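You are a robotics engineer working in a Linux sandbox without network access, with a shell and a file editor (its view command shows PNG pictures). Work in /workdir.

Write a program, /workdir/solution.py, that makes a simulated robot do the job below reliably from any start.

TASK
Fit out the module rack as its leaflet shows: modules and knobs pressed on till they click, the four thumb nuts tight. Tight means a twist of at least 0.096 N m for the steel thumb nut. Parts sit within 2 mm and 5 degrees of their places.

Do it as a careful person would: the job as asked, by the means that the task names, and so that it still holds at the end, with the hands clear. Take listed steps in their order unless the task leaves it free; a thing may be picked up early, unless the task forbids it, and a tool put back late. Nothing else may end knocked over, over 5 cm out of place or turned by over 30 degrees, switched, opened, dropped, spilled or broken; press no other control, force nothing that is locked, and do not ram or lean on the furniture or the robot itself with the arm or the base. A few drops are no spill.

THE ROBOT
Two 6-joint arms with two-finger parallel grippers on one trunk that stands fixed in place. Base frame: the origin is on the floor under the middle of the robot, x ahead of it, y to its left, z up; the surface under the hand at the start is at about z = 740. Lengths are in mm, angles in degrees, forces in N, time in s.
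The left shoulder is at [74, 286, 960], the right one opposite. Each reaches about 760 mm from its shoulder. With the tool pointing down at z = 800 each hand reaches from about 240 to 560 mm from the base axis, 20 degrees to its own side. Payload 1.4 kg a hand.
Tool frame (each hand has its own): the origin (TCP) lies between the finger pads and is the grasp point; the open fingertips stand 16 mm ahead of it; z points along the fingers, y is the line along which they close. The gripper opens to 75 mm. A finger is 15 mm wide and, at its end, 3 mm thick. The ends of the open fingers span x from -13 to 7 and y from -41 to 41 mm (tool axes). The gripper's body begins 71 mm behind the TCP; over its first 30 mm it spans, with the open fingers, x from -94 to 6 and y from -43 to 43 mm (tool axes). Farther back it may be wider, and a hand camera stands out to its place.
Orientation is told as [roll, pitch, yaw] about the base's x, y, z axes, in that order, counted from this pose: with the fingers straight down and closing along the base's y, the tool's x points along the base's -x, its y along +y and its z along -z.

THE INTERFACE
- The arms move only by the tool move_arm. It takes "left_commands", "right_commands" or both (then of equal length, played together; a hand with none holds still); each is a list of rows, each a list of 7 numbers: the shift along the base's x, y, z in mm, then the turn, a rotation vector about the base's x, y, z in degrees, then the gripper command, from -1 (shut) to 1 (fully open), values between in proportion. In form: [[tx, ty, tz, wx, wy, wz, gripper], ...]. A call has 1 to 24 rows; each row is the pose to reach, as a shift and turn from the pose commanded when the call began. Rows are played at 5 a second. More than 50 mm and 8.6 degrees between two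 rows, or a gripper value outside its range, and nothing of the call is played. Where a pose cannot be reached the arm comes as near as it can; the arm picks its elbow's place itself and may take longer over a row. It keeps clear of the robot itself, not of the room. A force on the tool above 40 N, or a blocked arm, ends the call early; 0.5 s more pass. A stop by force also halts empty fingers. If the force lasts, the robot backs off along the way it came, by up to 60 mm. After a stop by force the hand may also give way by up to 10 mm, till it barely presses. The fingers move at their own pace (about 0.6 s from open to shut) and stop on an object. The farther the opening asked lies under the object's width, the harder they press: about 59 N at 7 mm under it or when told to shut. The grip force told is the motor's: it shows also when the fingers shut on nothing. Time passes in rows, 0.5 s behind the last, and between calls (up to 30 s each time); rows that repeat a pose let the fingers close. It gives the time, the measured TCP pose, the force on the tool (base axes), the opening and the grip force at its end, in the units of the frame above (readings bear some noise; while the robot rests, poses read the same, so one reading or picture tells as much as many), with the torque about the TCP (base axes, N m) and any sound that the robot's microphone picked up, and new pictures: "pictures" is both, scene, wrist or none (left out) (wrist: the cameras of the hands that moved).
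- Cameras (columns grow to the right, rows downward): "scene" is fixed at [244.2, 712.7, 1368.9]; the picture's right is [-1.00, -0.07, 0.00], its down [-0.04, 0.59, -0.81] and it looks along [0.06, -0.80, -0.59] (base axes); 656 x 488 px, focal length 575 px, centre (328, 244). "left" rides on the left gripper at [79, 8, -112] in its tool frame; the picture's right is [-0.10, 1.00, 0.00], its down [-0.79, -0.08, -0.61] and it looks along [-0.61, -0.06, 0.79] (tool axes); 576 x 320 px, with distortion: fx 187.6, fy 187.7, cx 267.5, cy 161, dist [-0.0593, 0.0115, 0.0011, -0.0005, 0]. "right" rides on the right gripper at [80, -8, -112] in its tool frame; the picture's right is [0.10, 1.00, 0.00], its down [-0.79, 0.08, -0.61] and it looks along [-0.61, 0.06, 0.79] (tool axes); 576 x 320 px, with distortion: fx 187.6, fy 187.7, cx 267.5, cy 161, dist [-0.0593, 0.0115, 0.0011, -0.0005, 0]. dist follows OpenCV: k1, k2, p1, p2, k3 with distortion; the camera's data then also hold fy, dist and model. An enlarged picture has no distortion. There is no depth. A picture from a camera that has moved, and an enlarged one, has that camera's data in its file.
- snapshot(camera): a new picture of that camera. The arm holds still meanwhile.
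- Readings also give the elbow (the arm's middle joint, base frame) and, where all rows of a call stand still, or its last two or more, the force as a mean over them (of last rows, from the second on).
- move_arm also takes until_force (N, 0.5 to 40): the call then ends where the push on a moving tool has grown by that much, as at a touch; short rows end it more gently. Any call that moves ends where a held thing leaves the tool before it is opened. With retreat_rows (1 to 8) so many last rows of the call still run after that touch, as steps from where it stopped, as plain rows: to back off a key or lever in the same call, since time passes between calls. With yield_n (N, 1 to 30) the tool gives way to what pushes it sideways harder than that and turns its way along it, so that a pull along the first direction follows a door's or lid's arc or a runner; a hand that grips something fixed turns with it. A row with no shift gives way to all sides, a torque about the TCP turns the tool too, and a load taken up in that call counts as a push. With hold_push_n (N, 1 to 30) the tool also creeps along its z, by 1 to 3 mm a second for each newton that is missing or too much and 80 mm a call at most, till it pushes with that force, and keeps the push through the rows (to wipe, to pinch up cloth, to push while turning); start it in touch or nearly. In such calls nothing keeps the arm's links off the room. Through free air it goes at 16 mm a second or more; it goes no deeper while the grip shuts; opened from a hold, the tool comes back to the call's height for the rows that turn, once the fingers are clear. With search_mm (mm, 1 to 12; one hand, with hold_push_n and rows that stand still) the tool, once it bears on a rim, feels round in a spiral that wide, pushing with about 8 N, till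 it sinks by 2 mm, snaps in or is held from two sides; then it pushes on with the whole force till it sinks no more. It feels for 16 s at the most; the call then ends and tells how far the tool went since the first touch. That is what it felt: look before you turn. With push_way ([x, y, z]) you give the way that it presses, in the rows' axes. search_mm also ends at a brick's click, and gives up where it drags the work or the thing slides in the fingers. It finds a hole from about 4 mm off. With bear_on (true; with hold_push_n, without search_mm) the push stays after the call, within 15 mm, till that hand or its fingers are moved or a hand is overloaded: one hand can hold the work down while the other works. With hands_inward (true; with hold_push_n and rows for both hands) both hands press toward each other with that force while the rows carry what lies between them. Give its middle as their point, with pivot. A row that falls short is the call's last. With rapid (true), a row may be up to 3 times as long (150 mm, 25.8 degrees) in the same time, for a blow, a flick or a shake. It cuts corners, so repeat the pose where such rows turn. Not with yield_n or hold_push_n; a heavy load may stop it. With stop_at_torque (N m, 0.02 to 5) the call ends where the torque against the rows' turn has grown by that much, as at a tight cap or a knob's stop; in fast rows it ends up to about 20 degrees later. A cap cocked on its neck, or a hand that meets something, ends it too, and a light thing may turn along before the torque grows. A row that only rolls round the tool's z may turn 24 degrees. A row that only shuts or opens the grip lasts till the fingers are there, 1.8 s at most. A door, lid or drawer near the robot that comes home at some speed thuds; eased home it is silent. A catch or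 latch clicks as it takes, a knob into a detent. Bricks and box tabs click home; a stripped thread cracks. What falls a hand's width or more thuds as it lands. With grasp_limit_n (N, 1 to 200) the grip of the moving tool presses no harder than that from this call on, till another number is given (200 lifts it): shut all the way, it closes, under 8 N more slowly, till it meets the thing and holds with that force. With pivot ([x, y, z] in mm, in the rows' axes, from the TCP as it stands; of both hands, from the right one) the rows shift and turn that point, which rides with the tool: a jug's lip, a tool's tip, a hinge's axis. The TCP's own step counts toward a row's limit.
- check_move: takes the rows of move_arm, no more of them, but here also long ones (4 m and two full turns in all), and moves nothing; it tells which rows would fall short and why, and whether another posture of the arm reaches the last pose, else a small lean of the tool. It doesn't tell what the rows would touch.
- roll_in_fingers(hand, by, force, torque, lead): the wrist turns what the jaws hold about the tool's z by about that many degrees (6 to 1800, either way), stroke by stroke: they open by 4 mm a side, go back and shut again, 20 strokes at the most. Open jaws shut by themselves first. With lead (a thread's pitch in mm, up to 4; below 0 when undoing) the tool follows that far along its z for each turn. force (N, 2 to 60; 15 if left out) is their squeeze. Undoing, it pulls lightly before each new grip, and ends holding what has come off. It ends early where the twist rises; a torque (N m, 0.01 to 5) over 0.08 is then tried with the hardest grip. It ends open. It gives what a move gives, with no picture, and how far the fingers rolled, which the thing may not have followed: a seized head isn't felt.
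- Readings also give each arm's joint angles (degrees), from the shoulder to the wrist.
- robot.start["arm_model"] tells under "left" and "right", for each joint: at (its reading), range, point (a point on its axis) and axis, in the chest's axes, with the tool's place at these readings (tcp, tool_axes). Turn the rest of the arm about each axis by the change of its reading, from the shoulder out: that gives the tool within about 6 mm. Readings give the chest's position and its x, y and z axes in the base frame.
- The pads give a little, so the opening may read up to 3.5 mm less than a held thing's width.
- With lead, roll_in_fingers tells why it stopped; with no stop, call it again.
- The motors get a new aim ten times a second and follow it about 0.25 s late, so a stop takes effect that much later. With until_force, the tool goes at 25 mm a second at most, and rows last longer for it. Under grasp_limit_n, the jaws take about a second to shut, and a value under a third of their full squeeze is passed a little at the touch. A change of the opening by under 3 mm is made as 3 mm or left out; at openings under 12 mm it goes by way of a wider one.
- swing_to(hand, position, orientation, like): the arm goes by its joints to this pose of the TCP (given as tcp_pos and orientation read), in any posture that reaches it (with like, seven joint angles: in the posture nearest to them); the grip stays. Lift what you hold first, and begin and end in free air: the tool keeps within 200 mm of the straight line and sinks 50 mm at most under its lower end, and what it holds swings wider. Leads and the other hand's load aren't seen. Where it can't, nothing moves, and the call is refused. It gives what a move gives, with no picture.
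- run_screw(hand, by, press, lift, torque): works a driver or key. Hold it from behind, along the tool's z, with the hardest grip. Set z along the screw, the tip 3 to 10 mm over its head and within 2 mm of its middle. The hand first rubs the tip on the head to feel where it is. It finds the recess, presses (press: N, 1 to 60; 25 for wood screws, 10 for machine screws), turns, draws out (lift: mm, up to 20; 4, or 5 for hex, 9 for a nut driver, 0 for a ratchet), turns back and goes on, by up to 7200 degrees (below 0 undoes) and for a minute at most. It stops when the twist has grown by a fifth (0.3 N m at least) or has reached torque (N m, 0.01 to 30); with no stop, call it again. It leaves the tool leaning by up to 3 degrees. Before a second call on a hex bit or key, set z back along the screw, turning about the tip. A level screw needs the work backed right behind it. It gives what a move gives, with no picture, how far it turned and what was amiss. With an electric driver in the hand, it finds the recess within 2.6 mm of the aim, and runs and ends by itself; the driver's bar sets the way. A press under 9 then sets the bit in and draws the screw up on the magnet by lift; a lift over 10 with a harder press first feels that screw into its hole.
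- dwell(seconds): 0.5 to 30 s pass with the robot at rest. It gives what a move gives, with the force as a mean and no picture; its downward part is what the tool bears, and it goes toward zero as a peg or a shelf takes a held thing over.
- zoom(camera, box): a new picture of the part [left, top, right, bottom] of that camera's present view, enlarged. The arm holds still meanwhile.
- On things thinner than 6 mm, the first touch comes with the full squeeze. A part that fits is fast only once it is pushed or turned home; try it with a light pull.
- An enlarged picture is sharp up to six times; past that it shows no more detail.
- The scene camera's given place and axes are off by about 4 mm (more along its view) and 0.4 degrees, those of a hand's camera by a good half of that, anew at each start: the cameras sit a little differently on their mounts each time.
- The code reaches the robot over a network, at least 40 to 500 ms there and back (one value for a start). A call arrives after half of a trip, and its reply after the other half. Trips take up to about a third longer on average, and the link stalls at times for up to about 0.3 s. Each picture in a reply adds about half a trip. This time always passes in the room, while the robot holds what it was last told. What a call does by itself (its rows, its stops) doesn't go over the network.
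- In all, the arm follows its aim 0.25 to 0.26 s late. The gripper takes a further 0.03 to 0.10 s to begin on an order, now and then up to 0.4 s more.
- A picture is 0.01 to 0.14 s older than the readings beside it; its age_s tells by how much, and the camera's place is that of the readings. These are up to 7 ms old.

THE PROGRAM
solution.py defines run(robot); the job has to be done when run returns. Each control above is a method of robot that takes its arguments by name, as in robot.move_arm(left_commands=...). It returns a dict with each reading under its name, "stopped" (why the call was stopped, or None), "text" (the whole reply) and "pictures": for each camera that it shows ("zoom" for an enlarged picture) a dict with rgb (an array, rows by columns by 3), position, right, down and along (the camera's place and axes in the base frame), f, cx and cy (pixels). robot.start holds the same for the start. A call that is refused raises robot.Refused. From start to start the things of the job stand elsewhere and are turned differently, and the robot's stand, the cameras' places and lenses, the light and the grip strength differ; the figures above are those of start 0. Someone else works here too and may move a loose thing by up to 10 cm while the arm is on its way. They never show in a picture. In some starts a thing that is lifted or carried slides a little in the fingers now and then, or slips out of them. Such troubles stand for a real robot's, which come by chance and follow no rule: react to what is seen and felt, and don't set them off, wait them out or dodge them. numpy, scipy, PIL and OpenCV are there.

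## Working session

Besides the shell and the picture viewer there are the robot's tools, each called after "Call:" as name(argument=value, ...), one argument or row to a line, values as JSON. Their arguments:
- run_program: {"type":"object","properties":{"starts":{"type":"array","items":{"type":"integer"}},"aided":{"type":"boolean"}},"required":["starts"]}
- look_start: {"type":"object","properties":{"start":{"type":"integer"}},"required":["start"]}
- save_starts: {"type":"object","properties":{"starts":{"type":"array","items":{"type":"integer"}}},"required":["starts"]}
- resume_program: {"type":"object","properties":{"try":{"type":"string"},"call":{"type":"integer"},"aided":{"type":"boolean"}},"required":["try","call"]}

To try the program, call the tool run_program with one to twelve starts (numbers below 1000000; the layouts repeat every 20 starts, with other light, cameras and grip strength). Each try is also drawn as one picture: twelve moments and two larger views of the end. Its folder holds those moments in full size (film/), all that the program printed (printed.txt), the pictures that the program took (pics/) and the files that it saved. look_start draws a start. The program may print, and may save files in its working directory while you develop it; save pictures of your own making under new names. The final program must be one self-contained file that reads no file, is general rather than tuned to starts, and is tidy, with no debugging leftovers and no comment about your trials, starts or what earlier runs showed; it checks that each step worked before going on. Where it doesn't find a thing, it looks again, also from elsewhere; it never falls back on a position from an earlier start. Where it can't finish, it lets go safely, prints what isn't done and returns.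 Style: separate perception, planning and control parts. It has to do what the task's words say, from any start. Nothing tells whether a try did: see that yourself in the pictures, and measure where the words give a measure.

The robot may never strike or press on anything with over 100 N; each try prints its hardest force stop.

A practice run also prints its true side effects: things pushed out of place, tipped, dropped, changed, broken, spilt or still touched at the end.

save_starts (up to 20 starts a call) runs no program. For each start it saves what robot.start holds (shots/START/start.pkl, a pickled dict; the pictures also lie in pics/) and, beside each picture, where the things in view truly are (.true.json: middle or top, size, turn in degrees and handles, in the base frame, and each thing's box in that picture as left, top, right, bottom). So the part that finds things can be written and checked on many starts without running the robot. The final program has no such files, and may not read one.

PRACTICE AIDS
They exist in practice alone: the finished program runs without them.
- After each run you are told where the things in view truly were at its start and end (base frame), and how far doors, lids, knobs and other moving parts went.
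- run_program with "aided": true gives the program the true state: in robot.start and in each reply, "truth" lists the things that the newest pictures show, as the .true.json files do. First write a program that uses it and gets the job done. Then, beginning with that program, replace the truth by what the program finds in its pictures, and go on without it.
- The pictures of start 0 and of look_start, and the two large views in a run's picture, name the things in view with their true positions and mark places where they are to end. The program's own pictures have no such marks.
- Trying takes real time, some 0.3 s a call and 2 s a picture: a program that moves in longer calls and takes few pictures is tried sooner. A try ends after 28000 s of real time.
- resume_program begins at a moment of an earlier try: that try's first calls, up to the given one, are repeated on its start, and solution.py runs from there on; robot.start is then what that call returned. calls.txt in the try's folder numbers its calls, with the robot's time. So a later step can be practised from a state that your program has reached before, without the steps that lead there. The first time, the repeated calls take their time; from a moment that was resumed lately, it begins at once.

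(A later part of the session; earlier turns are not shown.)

```bash
cd /workdir && cat src/p2_view.py src/p3_world.py
```

```text
# ======================================================================================================
# Perception: pictures and edges
# ======================================================================================================

# Hue and its spread in degrees, and the least saturation, of the coloured materials in white light.
HUES = {"red": (1, 9, 0.40), "blue": (216, 20, 0.30), "yellow": (48, 6.5, 0.50), "green": (122, 24, 0.25),
        "brown": (16, 14, 0.20), "wood": (33, 8, 0.25)}
PIXEL_MIDDLE = 0.5


def material_odds(rgb):
    """How well each white-balanced colour suits each material, from 0 to 1; the materials are the last axis."""
    flat = np.ascontiguousarray(rgb, np.float32).reshape(1, -1, 3)
    hue, saturation, value = cv2.cvtColor(np.maximum(flat, 0), cv2.COLOR_RGB2HSV)[0].T
    chroma = saturation * value
    odds = np.ones((len(hue), len(MATERIALS)), np.float32)
    for name, (middle, spread, least) in HUES.items():
        off = (hue - middle + 180) % 360 - 180
        odds[:, MATERIAL[name]] = (np.exp(-0.5 * off ** 2 / (spread ** 2 + (120 / (chroma + 2)) ** 2))
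                                   * np.clip(0.5 + (chroma / (value + 6) - least) / 0.3, 0, 1))
    plain = np.clip(0.5 + (0.27 - chroma / (value + 20)) / 0.25, 0, 1)
    odds[:, MATERIAL["grey"]] = plain
    odds[:, MATERIAL["dark"]] = np.maximum(plain, np.clip(1.5 - value / 40, 0, 1)) * np.clip(2 - value / 90, 0.2, 1)
    return odds.reshape(rgb.shape[:-1] + (len(MATERIALS),))


def white_of(rgb):
    """The colour cast of a picture that shows much of the grey board: its commonest near-neutral colour."""
    colours = cv2.blur(np.asarray(rgb, np.float32), (5, 5))[::4, ::4].reshape(-1, 3)
    colours = colours[(colours.min(1) > 45) & (colours.max(1) < 235)]
    colours /= colours.mean(1, keepdims=True)
    white = np.array([1.04, 1.0, 0.96])
    for width in np.geomspace(0.07, 0.025, 12):
        weight = np.exp(-0.5 * ((colours - white) ** 2).sum(1) / width ** 2)
        white = (weight @ colours + white) / (weight.sum() + 1)
    return white


def camera_pose(data):
    U, _, V = np.linalg.svd(np.array([data["right"], data["down"], data["along"]], float).T)
    return pose(data["position"], U @ V)


def edge_contrast(step, brightness):
    contrast = step / (6 + 0.12 * brightness)
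    return contrast ** 2 / (1 + contrast ** 2)


class Picture:
    """A picture free of distortion and colour cast, and the pose T of its camera (x right, y down, z along)."""

    def __init__(self, data, white):
        self.f, self.centre = float(data["f"]), np.array([data["cx"], data["cy"]], float) - PIXEL_MIDDLE
        image = np.asarray(data["rgb"])
        if data.get("dist") is not None:
            K = np.array([[self.f, 0, self.centre[0]], [0, self.f, self.centre[1]], [0, 0, 1]])
            lens = K.copy()
            lens[1, 1] = data.get("fy", self.f)
            image = cv2.undistort(image, lens, np.asarray(data["dist"], float), None, K)
        self.image = (image / white).astype(np.float32)
        self.T = camera_pose(data)
        self.hand = None                # the gripper's shape and pose when the picture was taken

    @property
    def size(self):
        return np.array(self.image.shape[1::-1])

    @property
    def eye(self):
        return self.T[:3, 3]

    def around(self, point, radius, grain=0.0):
        """The part that shows a ball round a point, shrunk till a pixel spans grain mm; None if it is out of view."""
        pixel, depth = self.project(point)
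        if depth < 40:
            return None
        half = 12 + 1.3 * radius * self.f / depth
        low, high = np.maximum(pixel - half, 0).astype(int), np.minimum(pixel + half, self.size).astype(int)
        scale = min(1.0, depth / (self.f * grain + 1e-9))
        if (scale * (high - low)).min() < 14:
            return None
        part = copy.copy(self)
        part.image = cv2.resize(self.image[low[1]:high[1], low[0]:high[0]], None, fx=scale, fy=scale,
                                interpolation=cv2.INTER_AREA)
        part.f, part.centre = self.f * scale, (self.centre - low + PIXEL_MIDDLE) * scale - PIXEL_MIDDLE
        return part

    def project(self, points):
        """Pixels and depths of points."""
        local = (points - self.eye) @ self.T[:3, :3]
        return self.centre + self.f * local[..., :2] / np.maximum(local[..., 2:], 1e-3), local[..., 2]

    def rays(self, pixels):
        pixels = np.asarray(pixels, float)
        flat = (pixels - self.centre) / self.f
        return unit(np.concatenate([flat, np.ones(pixels.shape[:-1] + (1,))], -1) @ self.T[:3, :3].T)

    def on_level(self, pixels, z):
        rays = self.rays(pixels)
        return self.eye + rays * ((z - self.eye[2]) / np.minimum(rays[..., 2:], -1e-3))

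    def holds(self, pixels, margin=0.0):
        return ((pixels >= margin) & (pixels <= self.size - 1 - margin)).all(-1)

    def at(self, pixels, image=None):
        pixels = np.asarray(pixels, np.float32)
        return cv2.remap(self.image if image is None else image, pixels[..., 0], pixels[..., 1], cv2.INTER_LINEAR,
                         borderMode=cv2.BORDER_REPLICATE)


def cast(origin, rays, solids):
    """Traces unit rays through (shape, pose) pairs: distance, pair's number, solid's number and material."""
    distance = np.full(len(rays), np.inf)
    owner, part, material = np.full(len(rays), -1), np.full(len(rays), -1), np.zeros(len(rays), int)
    for k, (shape, T) in enumerate(solids):
        to_middle = carry(T, shape.middle) - origin
        gap = to_middle @ to_middle - shape.radius ** 2
        near = np.flatnonzero(rays @ to_middle > np.sqrt(gap)) if gap > 0 else np.arange(len(rays))
        if len(near):
            t, solid = shape.hits((origin - T[:3, 3]) @ T[:3, :3], rays[near] @ T[:3, :3])
            closer = t < distance[near]
            near, solid = near[closer], solid[closer]
            distance[near], owner[near], part[near], material[near] = t[closer], k, solid, shape.materials[solid]
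    return distance, owner, part, material


class Edges:
    """Points on those edges of some solids that a picture should show, and where it does show them."""

    CHOICES = 3

    def __init__(self, picture, solids, wanted, pitch=9.0):
        self.picture = picture
        eye, found = picture.eye, []
        for k in wanted:
            shape, T = solids[k]
            span = max(np.linalg.norm(carry(T, shape.middle) - eye), 0.8 * shape.radius)
            spacing = np.clip(pitch * span / picture.f, shape.radius / 40, shape.radius / 5)
            points, tangents, steps = shape.edge_points(carry(inverse(T), eye), spacing)
            found.append((carry(T, points), tangents @ T[:3, :3].T, points + steps, np.full(len(points), k)))
        points, tangents, local, owner = (np.concatenate(column) for column in zip(*found))
        pixels, depth = picture.project(points)
        along = picture.project(points + 0.1 * tangents)[0] - pixels
        keep = picture.holds(pixels, 6) & (depth > 30) & (np.linalg.norm(along, axis=1) * depth > 0.02 * picture.f)
        points, local, owner, pixels, along = points[keep], local[keep], owner[keep], pixels[keep], unit(along[keep])
        normal = np.c_[-along[:, 1], along[:, 0]]
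        probes = pixels + np.array([0, -2, 2, -5, 5])[:, None, None] * normal
        distance, hit, part, material = (a.reshape(5, -1) for a in
                                         cast(eye, picture.rays(probes.reshape(-1, 2)), solids))
        range_ = np.linalg.norm(points - eye, axis=1)
        shown = (distance[0] > range_ - 0.4) & ~((distance[3:] < range_ - 12) & (hit[3:] != owner)).any(0)
        outline = np.abs(np.minimum(distance[1], 5e3) - np.minimum(distance[2], 5e3)) > 4 + 12 * range_ / picture.f
        crease = (material[1] == material[2]) & ~outline & (hit[1] == hit[2])
        shown &= ~(crease & (part[1] != part[2]))
        self.local, self.owner, self.normal, self.range = local[shown], owner[shown], normal[shown], range_[shown]
        self.trust = np.where(material[1] == material[2], np.where(crease, 0.3, 0.6), 1.0)[shown]
        self.before, self.after = material[1][shown], material[2][shown]
        self.darker_first = 1.0 * (self.before == MATERIAL["dark"]) - (self.after == MATERIAL["dark"])
        self.pixels = picture.project(self.points([T for _, T in solids]))[0]
        self.offset = self.strength = np.zeros((len(self.pixels), self.CHOICES))

    def points(self, poses):
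        T = np.asarray(poses)[self.owner]
        return np.einsum("nij,nj->ni", T[:, :3, :3], self.local) + T[:, :3, 3]

    def search(self, reach):
        """Finds the best steps in colour along each normal, judged by the materials that belong on both sides."""
        if len(self.pixels) == 0:
            return self
        widest = int(np.ceil(np.max(reach)))
        across = np.arange(-widest - 4, widest + 5)
        line = self.pixels[:, None] + across[None, :, None] * self.normal[:, None]
        tangent = np.c_[self.normal[:, 1], -self.normal[:, 0]][:, None]
        profile = sum(self.picture.at(line + k * tangent) for k in (-1.5, -0.5, 0.5, 1.5)) / 4
        width, rows = profile.shape[1] - 6, np.arange(len(line))
        one, two, three = (profile[:, 3 + k:3 + k + width] - profile[:, 3 - k:3 - k + width] for k in (1, 2, 3))
        step = np.linalg.norm(0.55 * one + 0.35 * two + 0.1 * three, axis=2)
        near, far = (profile[:, :width] + profile[:, 1:width + 1]) / 2, (profile[:, 5:-1] + profile[:, 6:]) / 2
        suits = ((0.1 + 0.9 * material_odds(near)[rows, :, self.before])
                 * (0.1 + 0.9 * material_odds(far)[rows, :, self.after]))
        suits *= np.where((far - near).sum(2) * self.darker_first[:, None] < 0, 0.3, 1.0)
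        score = (suits * edge_contrast(step, (near + far).mean(2)))[:, 1:-1]
        left, middle, right = step[:, :-2], step[:, 1:-1], step[:, 2:]
        score *= ((middle > left) & (middle >= right) & self.picture.holds(line[:, 4:-4], 2)
                  & (np.abs(across[4:-4]) <= np.reshape(reach, (-1, 1))))
        exact = across[4:-4] + 0.5 * (left - right) / np.minimum(left - 2 * middle + right, -1e-6)
        best = np.argsort(-score, axis=1)[:, :self.CHOICES]
        self.strength = np.take_along_axis(score, best, 1)
        self.offset = np.where(self.strength > 0, np.take_along_axis(exact, best, 1), 0.0)
        return self

    def compare(self, poses, sigma):
        """For each point: its miss of its likeliest edge in pixels, the weight of that match, and the rate at
        which a twist of its solid moves it across the edge."""
        picture, points = self.picture, self.points(poses)
        pixels, depth = picture.project(points)
        slant = -((pixels - picture.centre) * self.normal).sum(1) / picture.f
        rate = (np.c_[self.normal, slant] * (picture.f / np.maximum(depth, 1))[:, None]) @ picture.T[:3, :3].T
        miss = self.offset - ((pixels - self.pixels) * self.normal).sum(1, keepdims=True)
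        odds = self.strength * np.exp(-0.5 * (miss / np.reshape(sigma, (-1, 1))) ** 2)
        total = odds.sum(1)
        arms = points - np.asarray(poses)[self.owner, :3, 3]
        return (odds * miss).sum(1) / (total + 1e-9), total / (total + 0.12), np.c_[rate, np.cross(arms, rate)]

    def noise(self):
        """The error of a point in pixels. Those of one solid err together, so many count for no more than a few."""
        counts = np.bincount(self.owner, self.trust)[self.owner]
        return np.hypot(0.35, 0.12 * self.picture.f / self.range) * np.sqrt((1 + counts / 25) / self.trust)


# ======================================================================================================
# Perception: where the hands and the things truly are
# ======================================================================================================

POOR_MATCH = 0.3        # with fewer of its edges found, a thing is not where it is thought to be


def spread(shift, turn, about=np.zeros(3)):
    """The covariance of a twist from deviations in mm and degrees, the turn being about a given point."""
    M = lever(-np.asarray(about, float))
    return M @ np.diag(np.r_[np.broadcast_to(shift, 3), np.broadcast_to(turn, 3) * DEG] ** 2) @ M.T


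def both_axes(R):
    return np.kron(np.eye(2), R)


class Thing:
    """A rigid thing. Its pose is kept relative to its parent: another thing, a hand's name, or None for the room."""

    def __init__(self, kind, colour, shape):
        self.kind, self.colour, self.shape = kind, colour, shape
        self.parent, self.local = None, None
        self.slot = None                # its place in the covariance
        self.sure = False               # whether it has been looked at closely where it lies
        self.score = 0.0                # how well it matched when it was found
        self.doubts = 0                 # in how many pictures on end it has not matched
        self.last_place = None
        self.fitted = False
        self.misses = []                # tool axes with which it could not be picked up

    @property
    def found(self):
        return self.local is not None

    @property
    def loose(self):
        return self.found and self.parent is None

    @property
    def round(self):
        return self.kind in RADIUS

    def __str__(self):
        noun = {"large": "large knob", "small": "small knob", "nut": "thumb nut"}.get(self.kind, self.kind)
        return f"{self.colour} {noun}" if self.colour else noun


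class ArmErrors:
    """How a hand's true pose departs from what its motors read."""

    OFFSET, STAND, FLEX, PLAY, SLACK, MOUNT = (slice(k, k + 6) for k in range(0, 36, 6))
    COUNT = 36
    PRIOR = np.r_[np.array([2, 1, 1, 3, 3, 3]) * DEG, 7, 7, 7, np.full(3, 1.5 * DEG),
                  np.array([0, 0.04, 0.06, 0.25, 0.4, 0]) * DEG, np.array([0.1, 0.05, 0.05, 0.1, 0.1, 0.1]) * DEG,
                  np.full(3, 0.6), np.full(3, 0.15 * DEG), np.full(3, 3.0), np.full(3, 0.25 * DEG)]
    STAND_CENTRE = np.array([400.0, 0.0, 850.0])
    MASSES = np.array([1.2, 1.0, 0.5, 0.4, 0.7])

    def __init__(self, hand):
        self.hand = hand
        self.values = np.zeros(self.COUNT)
        self.values[self.FLEX] = np.array([0, 0.05, 0.1, 0.55, 0.8, 0]) * DEG
        self.values[self.PLAY] = -np.array([0.18, 0.05, 0.05, 0.05, 0.05, 0.05]) * DEG

    def weight_torques(self, q):
        points, axes, T = joint_frames(self.hand, q)
        lumps = np.vstack([(points[1:4] + points[2:5]) / 2, points[4], carry(T, [-40, 0, -90])])
        torques = np.einsum("jlc,jc->jl", np.cross(lumps - points[:, None], -EZ), axes) * self.MASSES * 9.81e-3
        return np.triu(torques, -1).sum(1)

    def bend(self, q, sense):
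        return self.values[self.OFFSET] + self.values[self.FLEX] * self.weight_torques(q) + self.values[self.PLAY] * sense

    def stand(self):
        return nudged(pose(self.STAND_CENTRE), self.values[self.STAND]) @ pose(-self.STAND_CENTRE)

    def tool(self, q, sense):
        """The true pose of the tool when the motors read q and last turned in the given senses."""
        return nudged(self.stand() @ forward(self.hand, q + self.bend(q, sense)), self.values[self.SLACK])

    def rate(self, q, sense):
        """The twist of the tool for a change in each of the values."""
        J = both_axes(self.stand()[:3, :3]) @ jacobian(self.hand, q + self.bend(q, sense))
        return np.hstack([J, lever(self.tool(q, sense)[:3, 3] - self.STAND_CENTRE), J * self.weight_torques(q),
                          J * sense, np.eye(6), np.zeros((6, 6))])

    def rough_joints(self, T):
        """The readings at which the tool has these true poses, to within a degree; for stacks of poses."""
        return joints_for(self.hand, inverse(self.stand()) @ T) - self.values[self.OFFSET]

    def joints(self, T, sense=0.0):
        """The readings at which the tool has this true pose; NaN out of reach."""
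        true = joints_for(self.hand, inverse(self.stand()) @ nudged(T, -self.values[self.SLACK]))
        return true - self.bend(true - self.values[self.OFFSET], sense)


class World:
    """One Kalman filter over the errors of both arms and the poses of all things, fed by edges in pictures."""

    def __init__(self, mounts):
        self.mounts = mounts
        self.errors = {hand: ArmErrors(hand) for hand in HANDS}
        self.arm_slot = {hand: slice(k * ArmErrors.COUNT, (k + 1) * ArmErrors.COUNT) for k, hand in enumerate(HANDS)}
        self.joints, self.sense = {}, {hand: np.zeros(6) for hand in HANDS}
        self.rack, self.board = Thing("rack", None, rack_shape()), Thing("board", None, board_shape())
        self.modules = {colour: Thing("module", colour, module_shape(colour)) for colour in COLOURS}
        self.knobs = [Thing(size, colour, knob_shape(size, colour)) for size in SHAFT_X for colour in COLOURS]
        self.nuts = [Thing("nut", None, nut_shape()) for _ in COLOURS]
        self.parts = [*self.modules.values(), *self.nuts, *self.knobs]
        self.things = [self.rack, self.board, *self.parts]
        for k, thing in enumerate(self.things):
            thing.slot = slice(2 * ArmErrors.COUNT + 6 * k, 2 * ArmErrors.COUNT + 6 * k + 6)
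        self.P = np.diag(np.r_[ArmErrors.PRIOR, ArmErrors.PRIOR, np.zeros(6 * len(self.things))] ** 2)

    def pose(self, item):
        """The true pose of a thing or of a hand's tool."""
        if item is None:
            return np.eye(4)
        if item in HANDS:
            return self.errors[item].tool(self.joints[item], self.sense[item])
        return self.pose(item.parent) @ item.local

    def middle(self, thing):
        return carry(self.pose(thing), thing.shape.middle)

    def held(self, hand):
        return next((thing for thing in self.parts if thing.parent == hand), None)

    def camera(self, hand):
        return self.pose(hand) @ self.mount(hand)

    def mount(self, hand):
        return nudged(self.mounts[hand], self.errors[hand].values[ArmErrors.MOUNT])

    def solids(self, but=()):
        return [(thing.shape, self.pose(thing)) for thing in self.things if thing.found and thing not in but]

    def rate(self, item):
        """The twist of a thing or a tool, in the room's axes, for a change in each of the filter's values."""
        rate = np.zeros((6, len(self.P)))
        if item in HANDS:
            rate[:, self.arm_slot[item]] = self.errors[item].rate(self.joints[item], self.sense[item])
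        elif item is not None:
            R = self.pose(item.parent)[:3, :3]
            rate = lever(R @ item.local[:3, 3]) @ self.rate(item.parent)
            rate[:, item.slot] = both_axes(R)
        return rate

    def relative_rate(self, thing, base):
        return self.rate(thing) - lever((self.pose(thing) - self.pose(base))[:3, 3]) @ self.rate(base)

    def camera_rate(self, hand):
        R = self.pose(hand)[:3, :3]
        rate = lever(R @ self.mount(hand)[:3, 3]) @ self.rate(hand)
        rate[:, self.arm_slot[hand]][:, ArmErrors.MOUNT] = both_axes(R)
        return rate

    def put(self, thing, local, covariance, parent=None):
        """Starts the estimate of a thing afresh."""
        thing.parent, thing.local, thing.doubts = parent, local, 0
        self.P[thing.slot, :] = self.P[:, thing.slot] = 0
        self.P[thing.slot, thing.slot] = covariance

    def hand_over(self, thing, parent):
        """Keeps a thing's pose relative to another parent from now on."""
        T, base = self.pose(thing), self.pose(parent)
        change = np.eye(len(self.P))
        change[thing.slot] = both_axes(base[:3, :3].T) @ self.relative_rate(thing, parent)
        self.P = change @ self.P @ change.T
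        thing.parent, thing.local = parent, inverse(base) @ T

    def forget(self, thing):
        thing.last_place = self.middle(thing) if thing.found else thing.last_place
        self.put(thing, None, 0.0)
        thing.sure, thing.fitted, thing.score = False, False, 0.0

    def loosen(self, thing, shift, turn):
        """Allows for a move of a thing, of so many mm and degrees along and about the room's axes."""
        T, axes = self.pose(thing), both_axes(self.pose(thing.parent)[:3, :3])
        self.P[thing.slot, thing.slot] += axes.T @ spread(shift, turn, T[:3, :3] @ thing.shape.middle) @ axes

    def felt(self, thing, base, gap):
        """Takes in that a thing touched another when it was thought to be gap above it."""
        row = self.relative_rate(thing, base)[2]
        gain = self.P @ row / (row @ self.P @ row + 0.35 ** 2)
        self.apply(-gain * gap)
        self.P -= np.outer(gain, row @ self.P)

    def anchor(self, thing):
        """Takes a thing's pose as exact, so that the frame of all estimates stops drifting."""
        shared = self.P[:, thing.slot]
        self.P = self.P - shared @ np.linalg.solve(shared[thing.slot], shared.T)

    def floor(self, point):
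        """The height of the board or the table under a point."""
        over = np.abs(carry(inverse(self.pose(self.board)), point)[..., :2]) < BOARD_HALF
        return np.where(over.all(-1), BOARD_Z, TABLE_Z)

    def arm_moved(self, hand, q):
        """Notes a new reading. What the error model misses at one posture is forgotten on the way to the next."""
        step = q - self.joints.get(hand, q)
        self.joints[hand] = q
        play = np.maximum(-self.errors[hand].values[ArmErrors.PLAY], 0.05 * DEG)
        self.sense[hand] = np.clip(self.sense[hand] + step / play, -1, 1)
        kept = np.exp(-np.linalg.norm(step) / (40 * DEG))
        rows = np.arange(len(self.P))[self.arm_slot[hand]][ArmErrors.SLACK]
        self.errors[hand].values[ArmErrors.SLACK] *= kept
        self.P[rows, :] *= kept
        self.P[:, rows] *= kept
        self.P[rows, rows] += (1 - kept ** 2) * ArmErrors.PRIOR[ArmErrors.SLACK] ** 2

    def apply(self, step):
        for hand in HANDS:
            self.errors[hand].values = self.errors[hand].values + step[self.arm_slot[hand]]
        for thing in self.things:
            if thing.found:
                thing.local = nudged(thing.local, step[thing.slot])

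    def state(self):
        return [errors.values for errors in self.errors.values()], [thing.local for thing in self.things]

    def restore(self, state):
        for errors, values in zip(self.errors.values(), state[0]):
            errors.values = values
        for thing, local in zip(self.things, state[1]):
            thing.local = local

    def seen_at(self, hand, thing, seen, covariance):
        """Takes in that a thing was seen at this pose in the axes of a hand's camera."""
        total = np.zeros(len(self.P))
        for _ in range(4):
            T, camera = self.pose(thing), self.camera(hand)
            G = self.rate(thing) - lever(T[:3, 3] - camera[:3, 3]) @ self.camera_rate(hand)
            gain = self.P @ G.T @ np.linalg.inv(G @ self.P @ G.T + covariance)
            step = gain @ (twist_to(T, camera @ seen) + G @ total) - total
            self.apply(step)
            total += step
        self.P -= gain @ G @ self.P

    def observe(self, picture, hand, opening):
        """Refines all estimates by a picture of a hand's camera. Returns how well each thing in view matched."""
        things, before = [thing for thing in self.things if thing.found], self.state()
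        gripper = hand_shape(opening)
        P, scores = self.fit_edges(picture, hand, gripper, things, things)
        sound = [thing for thing in things if scores.get(thing, 1) > POOR_MATCH]
        if len(sound) < len(things):
            self.restore(before)
            P = self.fit_edges(picture, hand, gripper, things, sound)[0]
        self.P = (P + P.T) / 2
        picture.T, picture.hand = self.camera(hand), (gripper, self.pose(hand))
        return scores

    def fit_edges(self, picture, hand, gripper, things, trusted):
        items, shapes = things + [hand], [thing.shape for thing in things] + [gripper]
        wanted = [k for k, item in enumerate(items) if item in trusted or item == hand]
        total, identity = np.zeros(len(self.P)), np.eye(len(self.P))

        def poses():
            picture.T = self.camera(hand)
            return [self.pose(item) for item in items]

        for first in (True, False):
            now, camera_rate = poses(), self.camera_rate(hand)
            edges = Edges(picture, list(zip(shapes, now)), wanted)
            G = np.array([self.rate(item) - lever(T[:3, 3] - picture.eye) @ camera_rate for item, T in zip(items, now)])
            for k in np.flatnonzero([shape.radius < 30 for shape in shapes]):
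                ray = unit(now[k][:3, 3] - picture.eye)         # the size of a small thing tells too little of its range
                G[k, :3] -= np.outer(ray, ray @ G[k, :3])
            rows = np.einsum("ni,nij->nj", edges.compare(now, 1.0)[2], G[edges.owner])
            doubt = np.sqrt(np.maximum(((rows @ self.P) * rows).sum(1), 0))
            reach = np.clip(3 * doubt + 3, 3, 16 if first else 4)
            edges.search(reach)
            noise = edges.noise()
            for share in np.linspace(1, 0, 7 if first else 3):
                sigma = 0.9 * (reach / 2) ** share
                miss, weight, _ = edges.compare(poses(), sigma)
                weight = weight / (noise * sigma / 0.9) ** 2
                gain = np.linalg.solve(identity + self.P @ (rows.T @ (rows * weight[:, None])), identity)
                step = gain @ (self.P @ (rows.T @ (weight * miss)) - total)
                self.apply(step)
                total += step
        weight = edges.compare(poses(), 1.0)[1]
        matched, due = (np.bincount(edges.owner, w, len(items)) for w in (weight * edges.trust, edges.trust))
        return gain @ self.P, {thing: matched[k] / due[k] for k, thing in enumerate(things) if due[k] >= 8}
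```

```bash
cd /workdir && cat src/p4_find.py src/p5_terrain.py
```

```text
# ======================================================================================================
# Perception: finding and recognising things
# ======================================================================================================

class Cues:
    """Maps of how well each pixel of a picture suits an edge in each of eight directions, and each material."""

    def __init__(self, picture):
        self.picture, image = picture, picture.image
        gx, gy = (cv2.Sobel(image, cv2.CV_32F, *order, scale=0.25) for order in ((1, 0), (0, 1)))
        xx, xy, yy = (gx * gx).sum(2), (gx * gy).sum(2), (gy * gy).sum(2)
        steps = np.sqrt(np.abs(np.dstack([c * c * xx + 2 * c * s * xy + s * s * yy for c, s in
                                          ((np.cos(a), np.sin(a)) for a in np.arange(8) * np.pi / 8)])))
        along = (steps / (steps.max(2, keepdims=True) + 1e-6)) ** 4
        self.edge = cv2.GaussianBlur(along * edge_contrast(steps, image.mean(2, keepdims=True)), (0, 0), 0.7)
        self.odds = 0.1 + 0.9 * material_odds(image)

    def votes(self, shape, T, others, shifts):
        """The support for a shape at each of some shifts from a pose, and the most that it could have."""
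        picture = self.picture
        edges = Edges(picture, [(shape, T), picture.hand, *others], [0], pitch=4)
        pixels = picture.project(edges.points([T]) + shifts[:, None])[0]
        heading = np.round(np.arctan2(edges.normal[:, 1], edges.normal[:, 0]) * 8 / np.pi).astype(int) % 8
        support = picture.holds(pixels) * edges.trust
        for side, cue, channel in ((0, self.edge, heading), (-2, self.odds, edges.before), (2, self.odds, edges.after)):
            spot = np.clip(np.round(pixels + side * edges.normal).astype(int), 0, picture.size - 1)
            support = support * cue[spot[..., 1], spot[..., 0], channel]
        return support.sum(1), edges.trust.sum()


def level_shifts(span, step):
    steps = np.arange(-np.ceil(span / step), np.ceil(span / step) + 1) * step
    return np.array([(x, y, 0.0) for x in steps for y in steps])


def best_guesses(shape, poses, others, pictures, span, count):
    """Slides a shape from each of some poses over the level; returns the poses that the pictures support best."""
    grain = np.clip(shape.radius / 18, 0.9, 4.5)
    middles = np.array([carry(T, shape.middle) for T in poses])
    extent = np.linalg.norm(middles - middles.mean(0), axis=1).max() + shape.radius + 1.4 * span
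    parts = [picture.around(middles.mean(0), extent, grain) for picture in pictures]
    cues, shifts, guesses = [Cues(part) for part in parts if part], level_shifts(span, 1.3 * grain), []
    for T in poses if cues else []:
        support, due = (sum(column) for column in zip(*(cue.votes(shape, T, others, shifts) for cue in cues)))
        guesses.append((support.max() / (due + 15), shifted(T, shifts[support.argmax()])))
    return [T for _, T in sorted(guesses, key=lambda guess: -guess[0])[:count]]


class Fit:
    """A shape's pose, refined from a guess by its edges in some pictures, and how well these match."""

    CAMERA_SLOP = 0.8       # how far the pictures may disagree about a place

    def __init__(self, shape, guess, prior, others, pictures):
        self.shape, self.T = shape, guess
        stiffness = np.eye(6 + 3 * len(pictures)) / self.CAMERA_SLOP ** 2
        stiffness[:6, :6] = np.linalg.inv(prior)
        offsets, slop = np.zeros((len(pictures), 3)), np.clip(shape.radius / 7, 2.5, 10)
        for reach_mm in (slop, slop / 2.5):
            middle, views = carry(self.T, shape.middle), []
            for k, picture in enumerate(pictures):
                part = picture.around(middle, shape.radius + reach_mm, max(0.25, reach_mm / 8))
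                if part:
                    reach = max(3, reach_mm * part.f / np.linalg.norm(middle - part.eye))
                    edges = Edges(part, [(shape, shifted(self.T, offsets[k])), part.hand, *others], [0], pitch=6)
                    views += [(k, edges.search(reach), reach, edges.noise())] if len(edges.pixels) else []
            for share in np.linspace(1, 0, 5):
                H, pull = stiffness, stiffness @ np.r_[twist_to(self.T, guess), -offsets.ravel()]
                for k, edges, reach, noise in views:
                    sigma = 0.9 * (reach / 2) ** share
                    miss, weight, rate = edges.compare([shifted(self.T, offsets[k])], sigma)
                    weight = weight / (noise * sigma / 0.9) ** 2
                    rate = np.hstack([rate, np.kron(np.arange(len(pictures)) == k, rate[:, :3])])
                    H, pull = H + rate.T @ (rate * weight[:, None]), pull + rate.T @ (weight * miss)
                step = np.linalg.solve(H, pull)
                self.T, offsets = nudged(self.T, step[:6]), offsets + step[6:].reshape(-1, 3)
        self.covariance = np.linalg.inv(H)[:6, :6]
        matched = sum(edges.compare([shifted(self.T, offsets[k])], 0.9)[1] @ edges.trust for k, edges, _, _ in views)
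        self.score = matched / (8 + sum(edges.trust.sum() for _, edges, _, _ in views))


def find_rack(world, picture):
    """The best fit of the rack in a picture whose camera may be several degrees off."""
    shape = world.rack.shape
    poses = [pose((x, y, BOARD_Z), rots(2, yaw * DEG)) for x in range(360, 700, 90) for y in range(-225, 230, 90)
             for yaw in range(-18, 19, 6)]
    guesses = best_guesses(shape, poses, [], [picture], 45, 6)
    return max((Fit(shape, T, spread(20, 5), [], [picture]) for T in guesses), key=lambda fit: fit.score, default=None)


def find_held(world, thing, picture):
    """The best fit of a thing that may have slid down or swung between the fingers."""
    tool, T, others = world.pose(thing.parent), world.pose(thing), world.solids([thing])
    pads = carry(tool, GRIP_POINT)
    poses = [pose(pads - slide * EZ, rot(swing * DEG * tool[:3, 1])) @ shifted(T, -pads)
             for slide in (0, 2, 4, 6, 9, 12) for swing in (0, -5, 5, -12, 12, -22, 22)]
    fits = [Fit(thing.shape, guess, spread((1, 1, 2), 2, guess[:3, :3] @ thing.shape.middle), others, [picture])
            for guess in best_guesses(thing.shape, poses, others, [picture], 1, 6)]
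    return max(fits, key=lambda fit: fit.score - 0.2 * np.linalg.norm(twist_to(T, fit.T)[3:]), default=None)


LYING_MODULE = 88 * DEG
SEARCH_AREA = np.array([[-262.0, -365.0], [160.0, 385.0]])        # where parts can lie, in the rack's frame


def resting(shape, R, middle, floor):
    """The pose of a shape that is turned by R and rests on a level, with its middle over a point."""
    return pose((*(middle - R @ shape.middle)[:2], floor - (shape.skin @ R[2]).min()), R)


def likely_poses(world, thing, place):
    """The poses in which a thing may rest at a place, by kind of rest, each kind with its spread."""
    floors = np.unique(world.floor(place + level_shifts(12, 12)))

    def poses(turns, yaws):
        return [resting(thing.shape, rots(2, yaw) @ R, place, floor) for floor in levels for R in turns
                for yaw in np.linspace(0, 2 * np.pi, yaws, endpoint=False)]

    if thing.kind == "module":
        levels = [BOARD_Z]
        return [(poses([np.eye(3)], 36), spread((8, 8, 0.3), (0.3, 0.3, 8))),
                (poses(rots(0, [LYING_MODULE, -LYING_MODULE]), 36), spread((8, 8, 1.5), (2, 2, 8), 30 * EZ))]
    levels, flat = floors, spread((3, 3, 0.3), (0.5, 0.5, 15))
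    kinds = [(poses([np.eye(3)], 1), flat), (poses([rots(0, np.pi)], 1), flat), (poses([rots(0, np.pi / 2)], 16), flat)]
    if len(floors) > 1:
        levels = [TABLE_Z]
        kinds.append((poses(rots(0, np.array([35, 145]) * DEG), 4), spread((3, 3, 1.5), 8)))
    return kinds


def best_views(pictures, place, others, count):
    """The pictures that show a place best, from directions as different as there are."""
    rated = []
    for picture in pictures:
        pixel, depth = picture.project(place)
        ray = place - picture.eye
        hidden = cast(picture.eye, unit(ray + level_shifts(5, 5)), [picture.hand, *others])[0] < np.linalg.norm(ray) - 25
        if depth > 0 and picture.holds(pixel, 10) and hidden.mean() < 0.5:
            rated.append([min(picture.f / depth, 2.5) * (1 - hidden.mean()), picture, ray])
    chosen = []
    while rated and len(chosen) < count:
        _, picture, ray = rated.pop(int(np.argmax([entry[0] for entry in rated])))
        chosen.append(picture)
        for entry in rated:
            entry[0] *= min(1.0, 0.4 + angle_between(ray, entry[2]))
    return chosen


def same_rest(thing, A, B):
    """Whether two poses of a thing are about the same; a round thing may be spun about its axis."""
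    turn = np.linalg.norm(twist_to(A, B)[3:]) if thing.kind == "module" else angle_between(A[:3, 2], B[:3, 2])
    return turn < 25 * DEG and np.linalg.norm(carry(A, thing.shape.middle) - carry(B, thing.shape.middle)) < 12


class Verdict:
    """Which of some things lies at a place, and how: the best fit, and its lead over any other answer."""

    def __init__(self, world, things, place, pictures, span):
        others, fits = world.solids(but=things), []
        self.views = best_views(pictures, place, others, 3)
        for thing in things if self.views else []:
            for poses, prior in likely_poses(world, thing, place):
                guesses = best_guesses(thing.shape, poses, others, self.views, span, min(4, len(poses)))
                fits += [(Fit(thing.shape, T, prior, others, self.views), thing) for T in guesses]
        fits.sort(key=lambda entry: -entry[0].score)
        self.score = self.lead = 0.0
        if fits:
            self.fit, self.thing = fits[0]
            rivals = [fit.score for fit, thing in fits if thing is not self.thing or not same_rest(thing, fit.T, self.fit.T)]
            self.score = self.fit.score
            self.lead = self.score - max(rivals, default=0.0)


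def unexplained(world, picture):
    """For each pixel: the point that it shows a little over the floor, and whether no known thing is in the way."""
    step = 3
    pixels = np.stack(np.meshgrid(*(np.arange(1, n + 2, step) for n in picture.size)), -1)
    solids = [(world.board.shape, world.pose(world.board)), picture.hand, (STAND, np.eye(4)), *world.solids([world.board])]
    _, owner, _, material = cast(picture.eye, picture.rays(pixels.reshape(-1, 2)), solids)
    taken = ((owner > 0) | ((owner == 0) & (material == MATERIAL["any"]))).reshape(pixels.shape[:2]).astype(np.uint8)
    taken = cv2.dilate(np.kron(taken, np.ones((step, step), np.uint8)), np.ones((5, 5), np.uint8))
    width, height = picture.size
    points = picture.on_level(np.stack(np.meshgrid(np.arange(width), np.arange(height)), -1), BOARD_Z + 5)
    in_rack = carry(inverse(world.pose(world.rack)), points)[..., :2]
    return points, (taken[:height, :width] == 0) & ((in_rack > SEARCH_AREA[0]) & (in_rack < SEARCH_AREA[1])).all(-1)


def pixel_areas(points):
    return np.linalg.norm(np.cross(np.gradient(points, axis=0), np.gradient(points, axis=1)), axis=2)


def module_spots(world, picture, colour):
    """The middles of large patches of a colour, each with its area."""
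    points, free = unexplained(world, picture)
    patch = free & (material_odds(cv2.blur(picture.image, (3, 3)))[..., MATERIAL[colour]] > 0.6)
    count, labels = cv2.connectedComponents(patch.astype(np.uint8))
    areas = np.bincount(labels.ravel(), pixel_areas(points).ravel(), count)
    return [(areas[k], picture.on_level(np.argwhere(labels == k).mean(0)[::-1], BOARD_Z + 30))
            for k in range(1, count) if areas[k] > 1500]


def small_spots(world, picture):
    """Small patches that stand out from the floor round them: strength, place, and the colours that they have."""
    points, free = unexplained(world, picture)
    if not free.any():
        return []
    areas = pixel_areas(points)
    grain = np.sqrt(np.median(areas[free]))
    image = cv2.GaussianBlur(picture.image, (0, 0), 0.8)
    floor = cv2.medianBlur(np.clip(image, 0, 255).astype(np.uint8), 2 * int(np.clip(22 / grain, 8, 45)) + 1)
    odd = np.minimum(np.abs(np.log((image + 10) / (floor + 10.0))).max(2), 0.5) * free
    odd = cv2.GaussianBlur(odd.astype(np.float32), (0, 0), 4.5 / grain)
    peaks = (odd >= cv2.dilate(odd, np.ones((2 * int(9 / grain) + 1,) * 2, np.uint8))) & (odd > 0.09) & free
    odds, spots = material_odds(image), []
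    for row, column in np.argwhere(peaks):
        near = free & (np.abs(points - points[row, column]).max(2) < 14)
        colours = [colour for colour in COLOURS if areas[near] @ (odds[near, MATERIAL[colour]] > 0.55) > 35]
        floor_z = world.floor(points[row, column])
        spots.append((odd[row, column], picture.on_level([column, row], floor_z + 7), colours))
    return spots


# ======================================================================================================
# Planning: free room, ways and viewpoints
# ======================================================================================================

STAND_FRONT, STAND_TOP = 163.0, 858.0


def stand_shape():
    """The robot's platform and the feet of its arms, in the base frame."""
    shape = Shape().box((0, STAND_FRONT), (-436, 436), (TABLE_Z, STAND_TOP), "dark")
    for hand in HANDS:
        shape.cylinder(*arm_base(hand)[:2], 62, (TABLE_Z, 1020), "dark")
    return shape.done()


def bench_shape():
    """Room left to the other things on the bench, in the rack's frame: leaflets, shirts, walls and boxes."""
    shape = Shape().block((150, 450, -700, 300, -10), (310, 450, -700, 300, 270), "any")
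    shape.box((-245, 160), (-700, -355), (-10, 32), "any").box((-240, -100), (357, 700), (-10, 42), "any")
    shape.box((-600, 450), (-850, -650), (-10, 900), "any").box((350, 600), (-700, 800), (-10, 900), "any")
    return shape.box((-100, 70), (372, 700), (-10, 57), "any").box((70, 450), (355, 700), (-10, 68), "any").done(200)


STAND, BENCH = stand_shape(), bench_shape()
FINGER_POINTS = np.vstack([finger_blocks(Shape(), 0, [1], slice(3, 6)).done().surface(4.0),
                           finger_blocks(Shape(), 0, [1], slice(0, 4)).done().surface(7.0)])
BODY_POINTS = np.vstack([Shape().box((-98, 10), (-47, 47), (-95, -67), "dark").done().surface(12.0),
                         Shape().cylinder(-44, 0, 34, (-200, -100), "dark").done().surface(25.0),
                         Shape().box((-10, 70), (-10, 14), (-130, -112), "dark").done().surface(12.0)])
CAMERA_POINTS = Shape().box((-14, 14), (-14, 14), (-25, 3), "dark").done().surface(9.0)


def hand_points(mount, opening):
    """Points on the outside of a hand, in its tool frame; the body and the camera are given some reserve."""
    finger = FINGER_POINTS + opening / 2 * EY
    return np.vstack([finger, finger * [1, -1, 1], BODY_POINTS, carry(mount, CAMERA_POINTS)])


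class Terrain:
    """A map of heights. What lies above it can be reached from straight overhead."""

    CELL, CORNER, CELLS = 2.0, np.array([0.0, -700.0]), np.array([500, 700])
    MARGINS = (1.0, 2.5, 4.5, 7.0, 10.0)

    def __init__(self, solids):
        self.height = np.full(self.CELLS, TABLE_Z, np.float32)
        for shape, T in solids:
            outline = carry(T, shape.skin)
            low, high = self.cells(outline.min(0) - self.CELL), self.cells(outline.max(0) + self.CELL)
            i, j = np.mgrid[low[0]:high[0] + 1, low[1]:high[1] + 1].reshape(2, -1)
            sky = carry(T, shape.middle) + 1e6 * EZ
            rays = unit(np.c_[self.CORNER + (np.c_[i, j] + 0.5) * self.CELL, np.full(len(i), BOARD_Z)] - sky)
            top = sky[2] + rays[:, 2] * shape.hits(carry(inverse(T), sky), rays @ T[:3, :3])[0]
            self.height[i, j] = np.maximum(self.height[i, j], top)
        self.grown = []
        for margin in self.MARGINS:
            offsets = np.arange(-5, 6) * self.CELL
            disc = np.hypot(offsets, offsets[:, None]) <= margin + self.CELL / 2
            self.grown.append(cv2.dilate(self.height, disc.astype(np.uint8)))

    def cells(self, points):
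        index = np.clip(((points[..., :2] - self.CORNER) / self.CELL).astype(int), 0, self.CELLS - 1)
        return index[..., 0], index[..., 1]

    def at(self, points):
        return self.height[self.cells(points)]

    def room(self, poses, points):
        """For each pose of a body given by points: the widest margin that it keeps sideways, 0 if it collides."""
        room = np.zeros(len(poses))
        for first in range(0, len(poses), 400):
            placed = carry_all(poses[first:first + 400], points)
            (i, j), z = self.cells(placed), placed[..., 2]
            body, point = np.nonzero(self.grown[-1][i, j] >= z)
            i, j, z, kept = i[body, point], j[body, point], z[body, point], room[first:first + 400]
            kept[:] = self.MARGINS[-1]
            for narrower, grown in reversed(list(zip((0, *self.MARGINS), self.grown))):
                kept[body[grown[i, j] >= z]] = narrower
        return room

    def lift_needed(self, poses, points):
        """How far each pose lies too low for travel, which passes over any loose thing, known or not."""
        placed = carry_all(poses, points)
        return (np.maximum(self.grown[-1][self.cells(placed)], BOARD_Z + 70) + 15 - placed[..., 2]).max(1)

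    def sight(self, eyes, targets):
        """How well each target is seen from its eye, from 0 to 1: near, steep and unhidden is best."""
        rays = eyes - targets
        range_, slant = np.linalg.norm(rays, axis=1), rays / np.maximum(rays[:, 2:], 1.0)
        worth = np.clip(rays[:, 2] / range_ / 0.6, 0, 1) ** 2 / (1 + (range_ / 330) ** 4)
        for rise in (14, 24, 36, 48, 58, 68, 110):
            points = targets + rise * slant
            worth *= self.at(points) < points[:, 2]
        return worth

    def shown(self, picture, targets):
        """How well a picture shows each target."""
        pixels, depth = picture.project(targets)
        beside_hand = cast(picture.eye, unit(targets - picture.eye), [picture.hand])[1] < 0
        return self.sight(picture.eye, targets) * (picture.holds(pixels, 10) & (depth > 0) & beside_hand)


def terrain_of(world, but=(), extra=()):
    held = [thing for thing in world.things if thing.parent in HANDS]
    solids = [(STAND, np.eye(4)), *world.solids([*but, *held]), *extra]
    return Terrain(solids + ([(BENCH, world.pose(world.rack))] if world.rack.found else []))


HIGH_POSTURE = np.array([0, 0, 76]) * DEG
PARKED = np.array([20, -25, 15, 84, 0, 0]) * DEG


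def joint_steps(hand, waypoints, pace=1.0):
    """Cuts a way through joint space into steps that each fit in one row."""
    path = []
    for a, b in zip(waypoints, waypoints[1:]):
        twists = np.array([jacobian(hand, a + share * (b - a)) @ (b - a) for share in (0, 0.5, 1)])
        count = max(np.linalg.norm(twists[:, :3], axis=1).max() / 32,
                    np.linalg.norm(twists[:, 3:], axis=1).max() / (6 * DEG))
        path += list(np.linspace(a, b, int(np.ceil(count / pace)) + 1)[1:])
    return path


def plan_way(errors, terrain, start, goal, points):
    """Readings that lead from start to goal, raising the hand on the way as far as it has to."""
    ways = []
    for share in (0, 0.15, 0.3, 0.5, 0.75, 1):
        a, b = start.copy(), goal.copy()
        for q in (a, b):
            q[1:4] += share * (HIGH_POSTURE - q[1:4])
        path = joint_steps(errors.hand, [start, a, b, goal])
        knots = np.array([start, *path])
        samples = np.vstack([knots, (knots[1:] + knots[:-1]) / 2])
        tools = np.array([errors.tool(q, 0.0) for q in samples])
        low, ends = terrain.lift_needed(tools, points), [0, len(path)]
        away = np.linalg.norm(tools[:, None, :2, 3] - tools[ends, :2, 3], axis=2)
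        ways.append((np.maximum(low - np.maximum(low[ends] + 2 - 0.4 * away, 0).max(1), 0).sum(), path))
        if ways[-1][0] == 0:
            break
    return min(ways, key=lambda way: way[0])[1]


LOOKING_WIDTH = 24.0                                           # the opening at which the fingers hide least
SURVEY_WINDOW = np.array([[-0.74, -0.84], [0.74, -0.03]])      # what a survey picture covers, in tangents of angles
CLOSE_WINDOW = np.array([[-0.9, -0.7], [0.9, -0.15]])          # where a thing may lie for a close look


class Viewpoints:
    """A random choice of poses that a hand can take, with its camera in a box."""

    def __init__(self, world, terrain, hand, low, high, count, rng):
        eyes, mount = rng.uniform(low, high, (count, 3)), world.mount(hand)
        heading = np.arctan2(*(eyes - arm_base(hand))[:, 1::-1].T)
        axes = tool_axes(heading + rng.uniform(-105, 105, count) * DEG, rng.uniform(-35, 35, count) * DEG)
        poses = poses_of(eyes - axes @ mount[:3, 3], axes)
        poses = poses[joint_room(world.errors[hand].rough_joints(poses)) > 3 * DEG]
        self.poses = poses[terrain.lift_needed(poses, hand_points(mount, 40)[::7]) < -5]
        self.joints = world.errors[hand].rough_joints(self.poses)
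        self.nearness = np.exp(-np.abs(self.joints - world.joints[hand]).max(1) / 8)
        self.hand, self.terrain, self.cameras = hand, terrain, self.poses @ mount
        self.eyes = self.cameras[:, :3, 3]

    def worth(self, targets, window):
        """How well each pose (rows) shows each target (columns) within a window of its picture."""
        local = (targets - self.eyes[:, None]) @ self.cameras[:, :3, :3]
        flat = local[..., :2] / np.maximum(local[..., 2:], 1.0)
        i, j = np.nonzero(((flat > window[0]) & (flat < window[1])).all(-1))
        worth = np.zeros(flat.shape[:2])
        worth[i, j] = self.terrain.sight(self.eyes[i], targets[j])
        return worth
```

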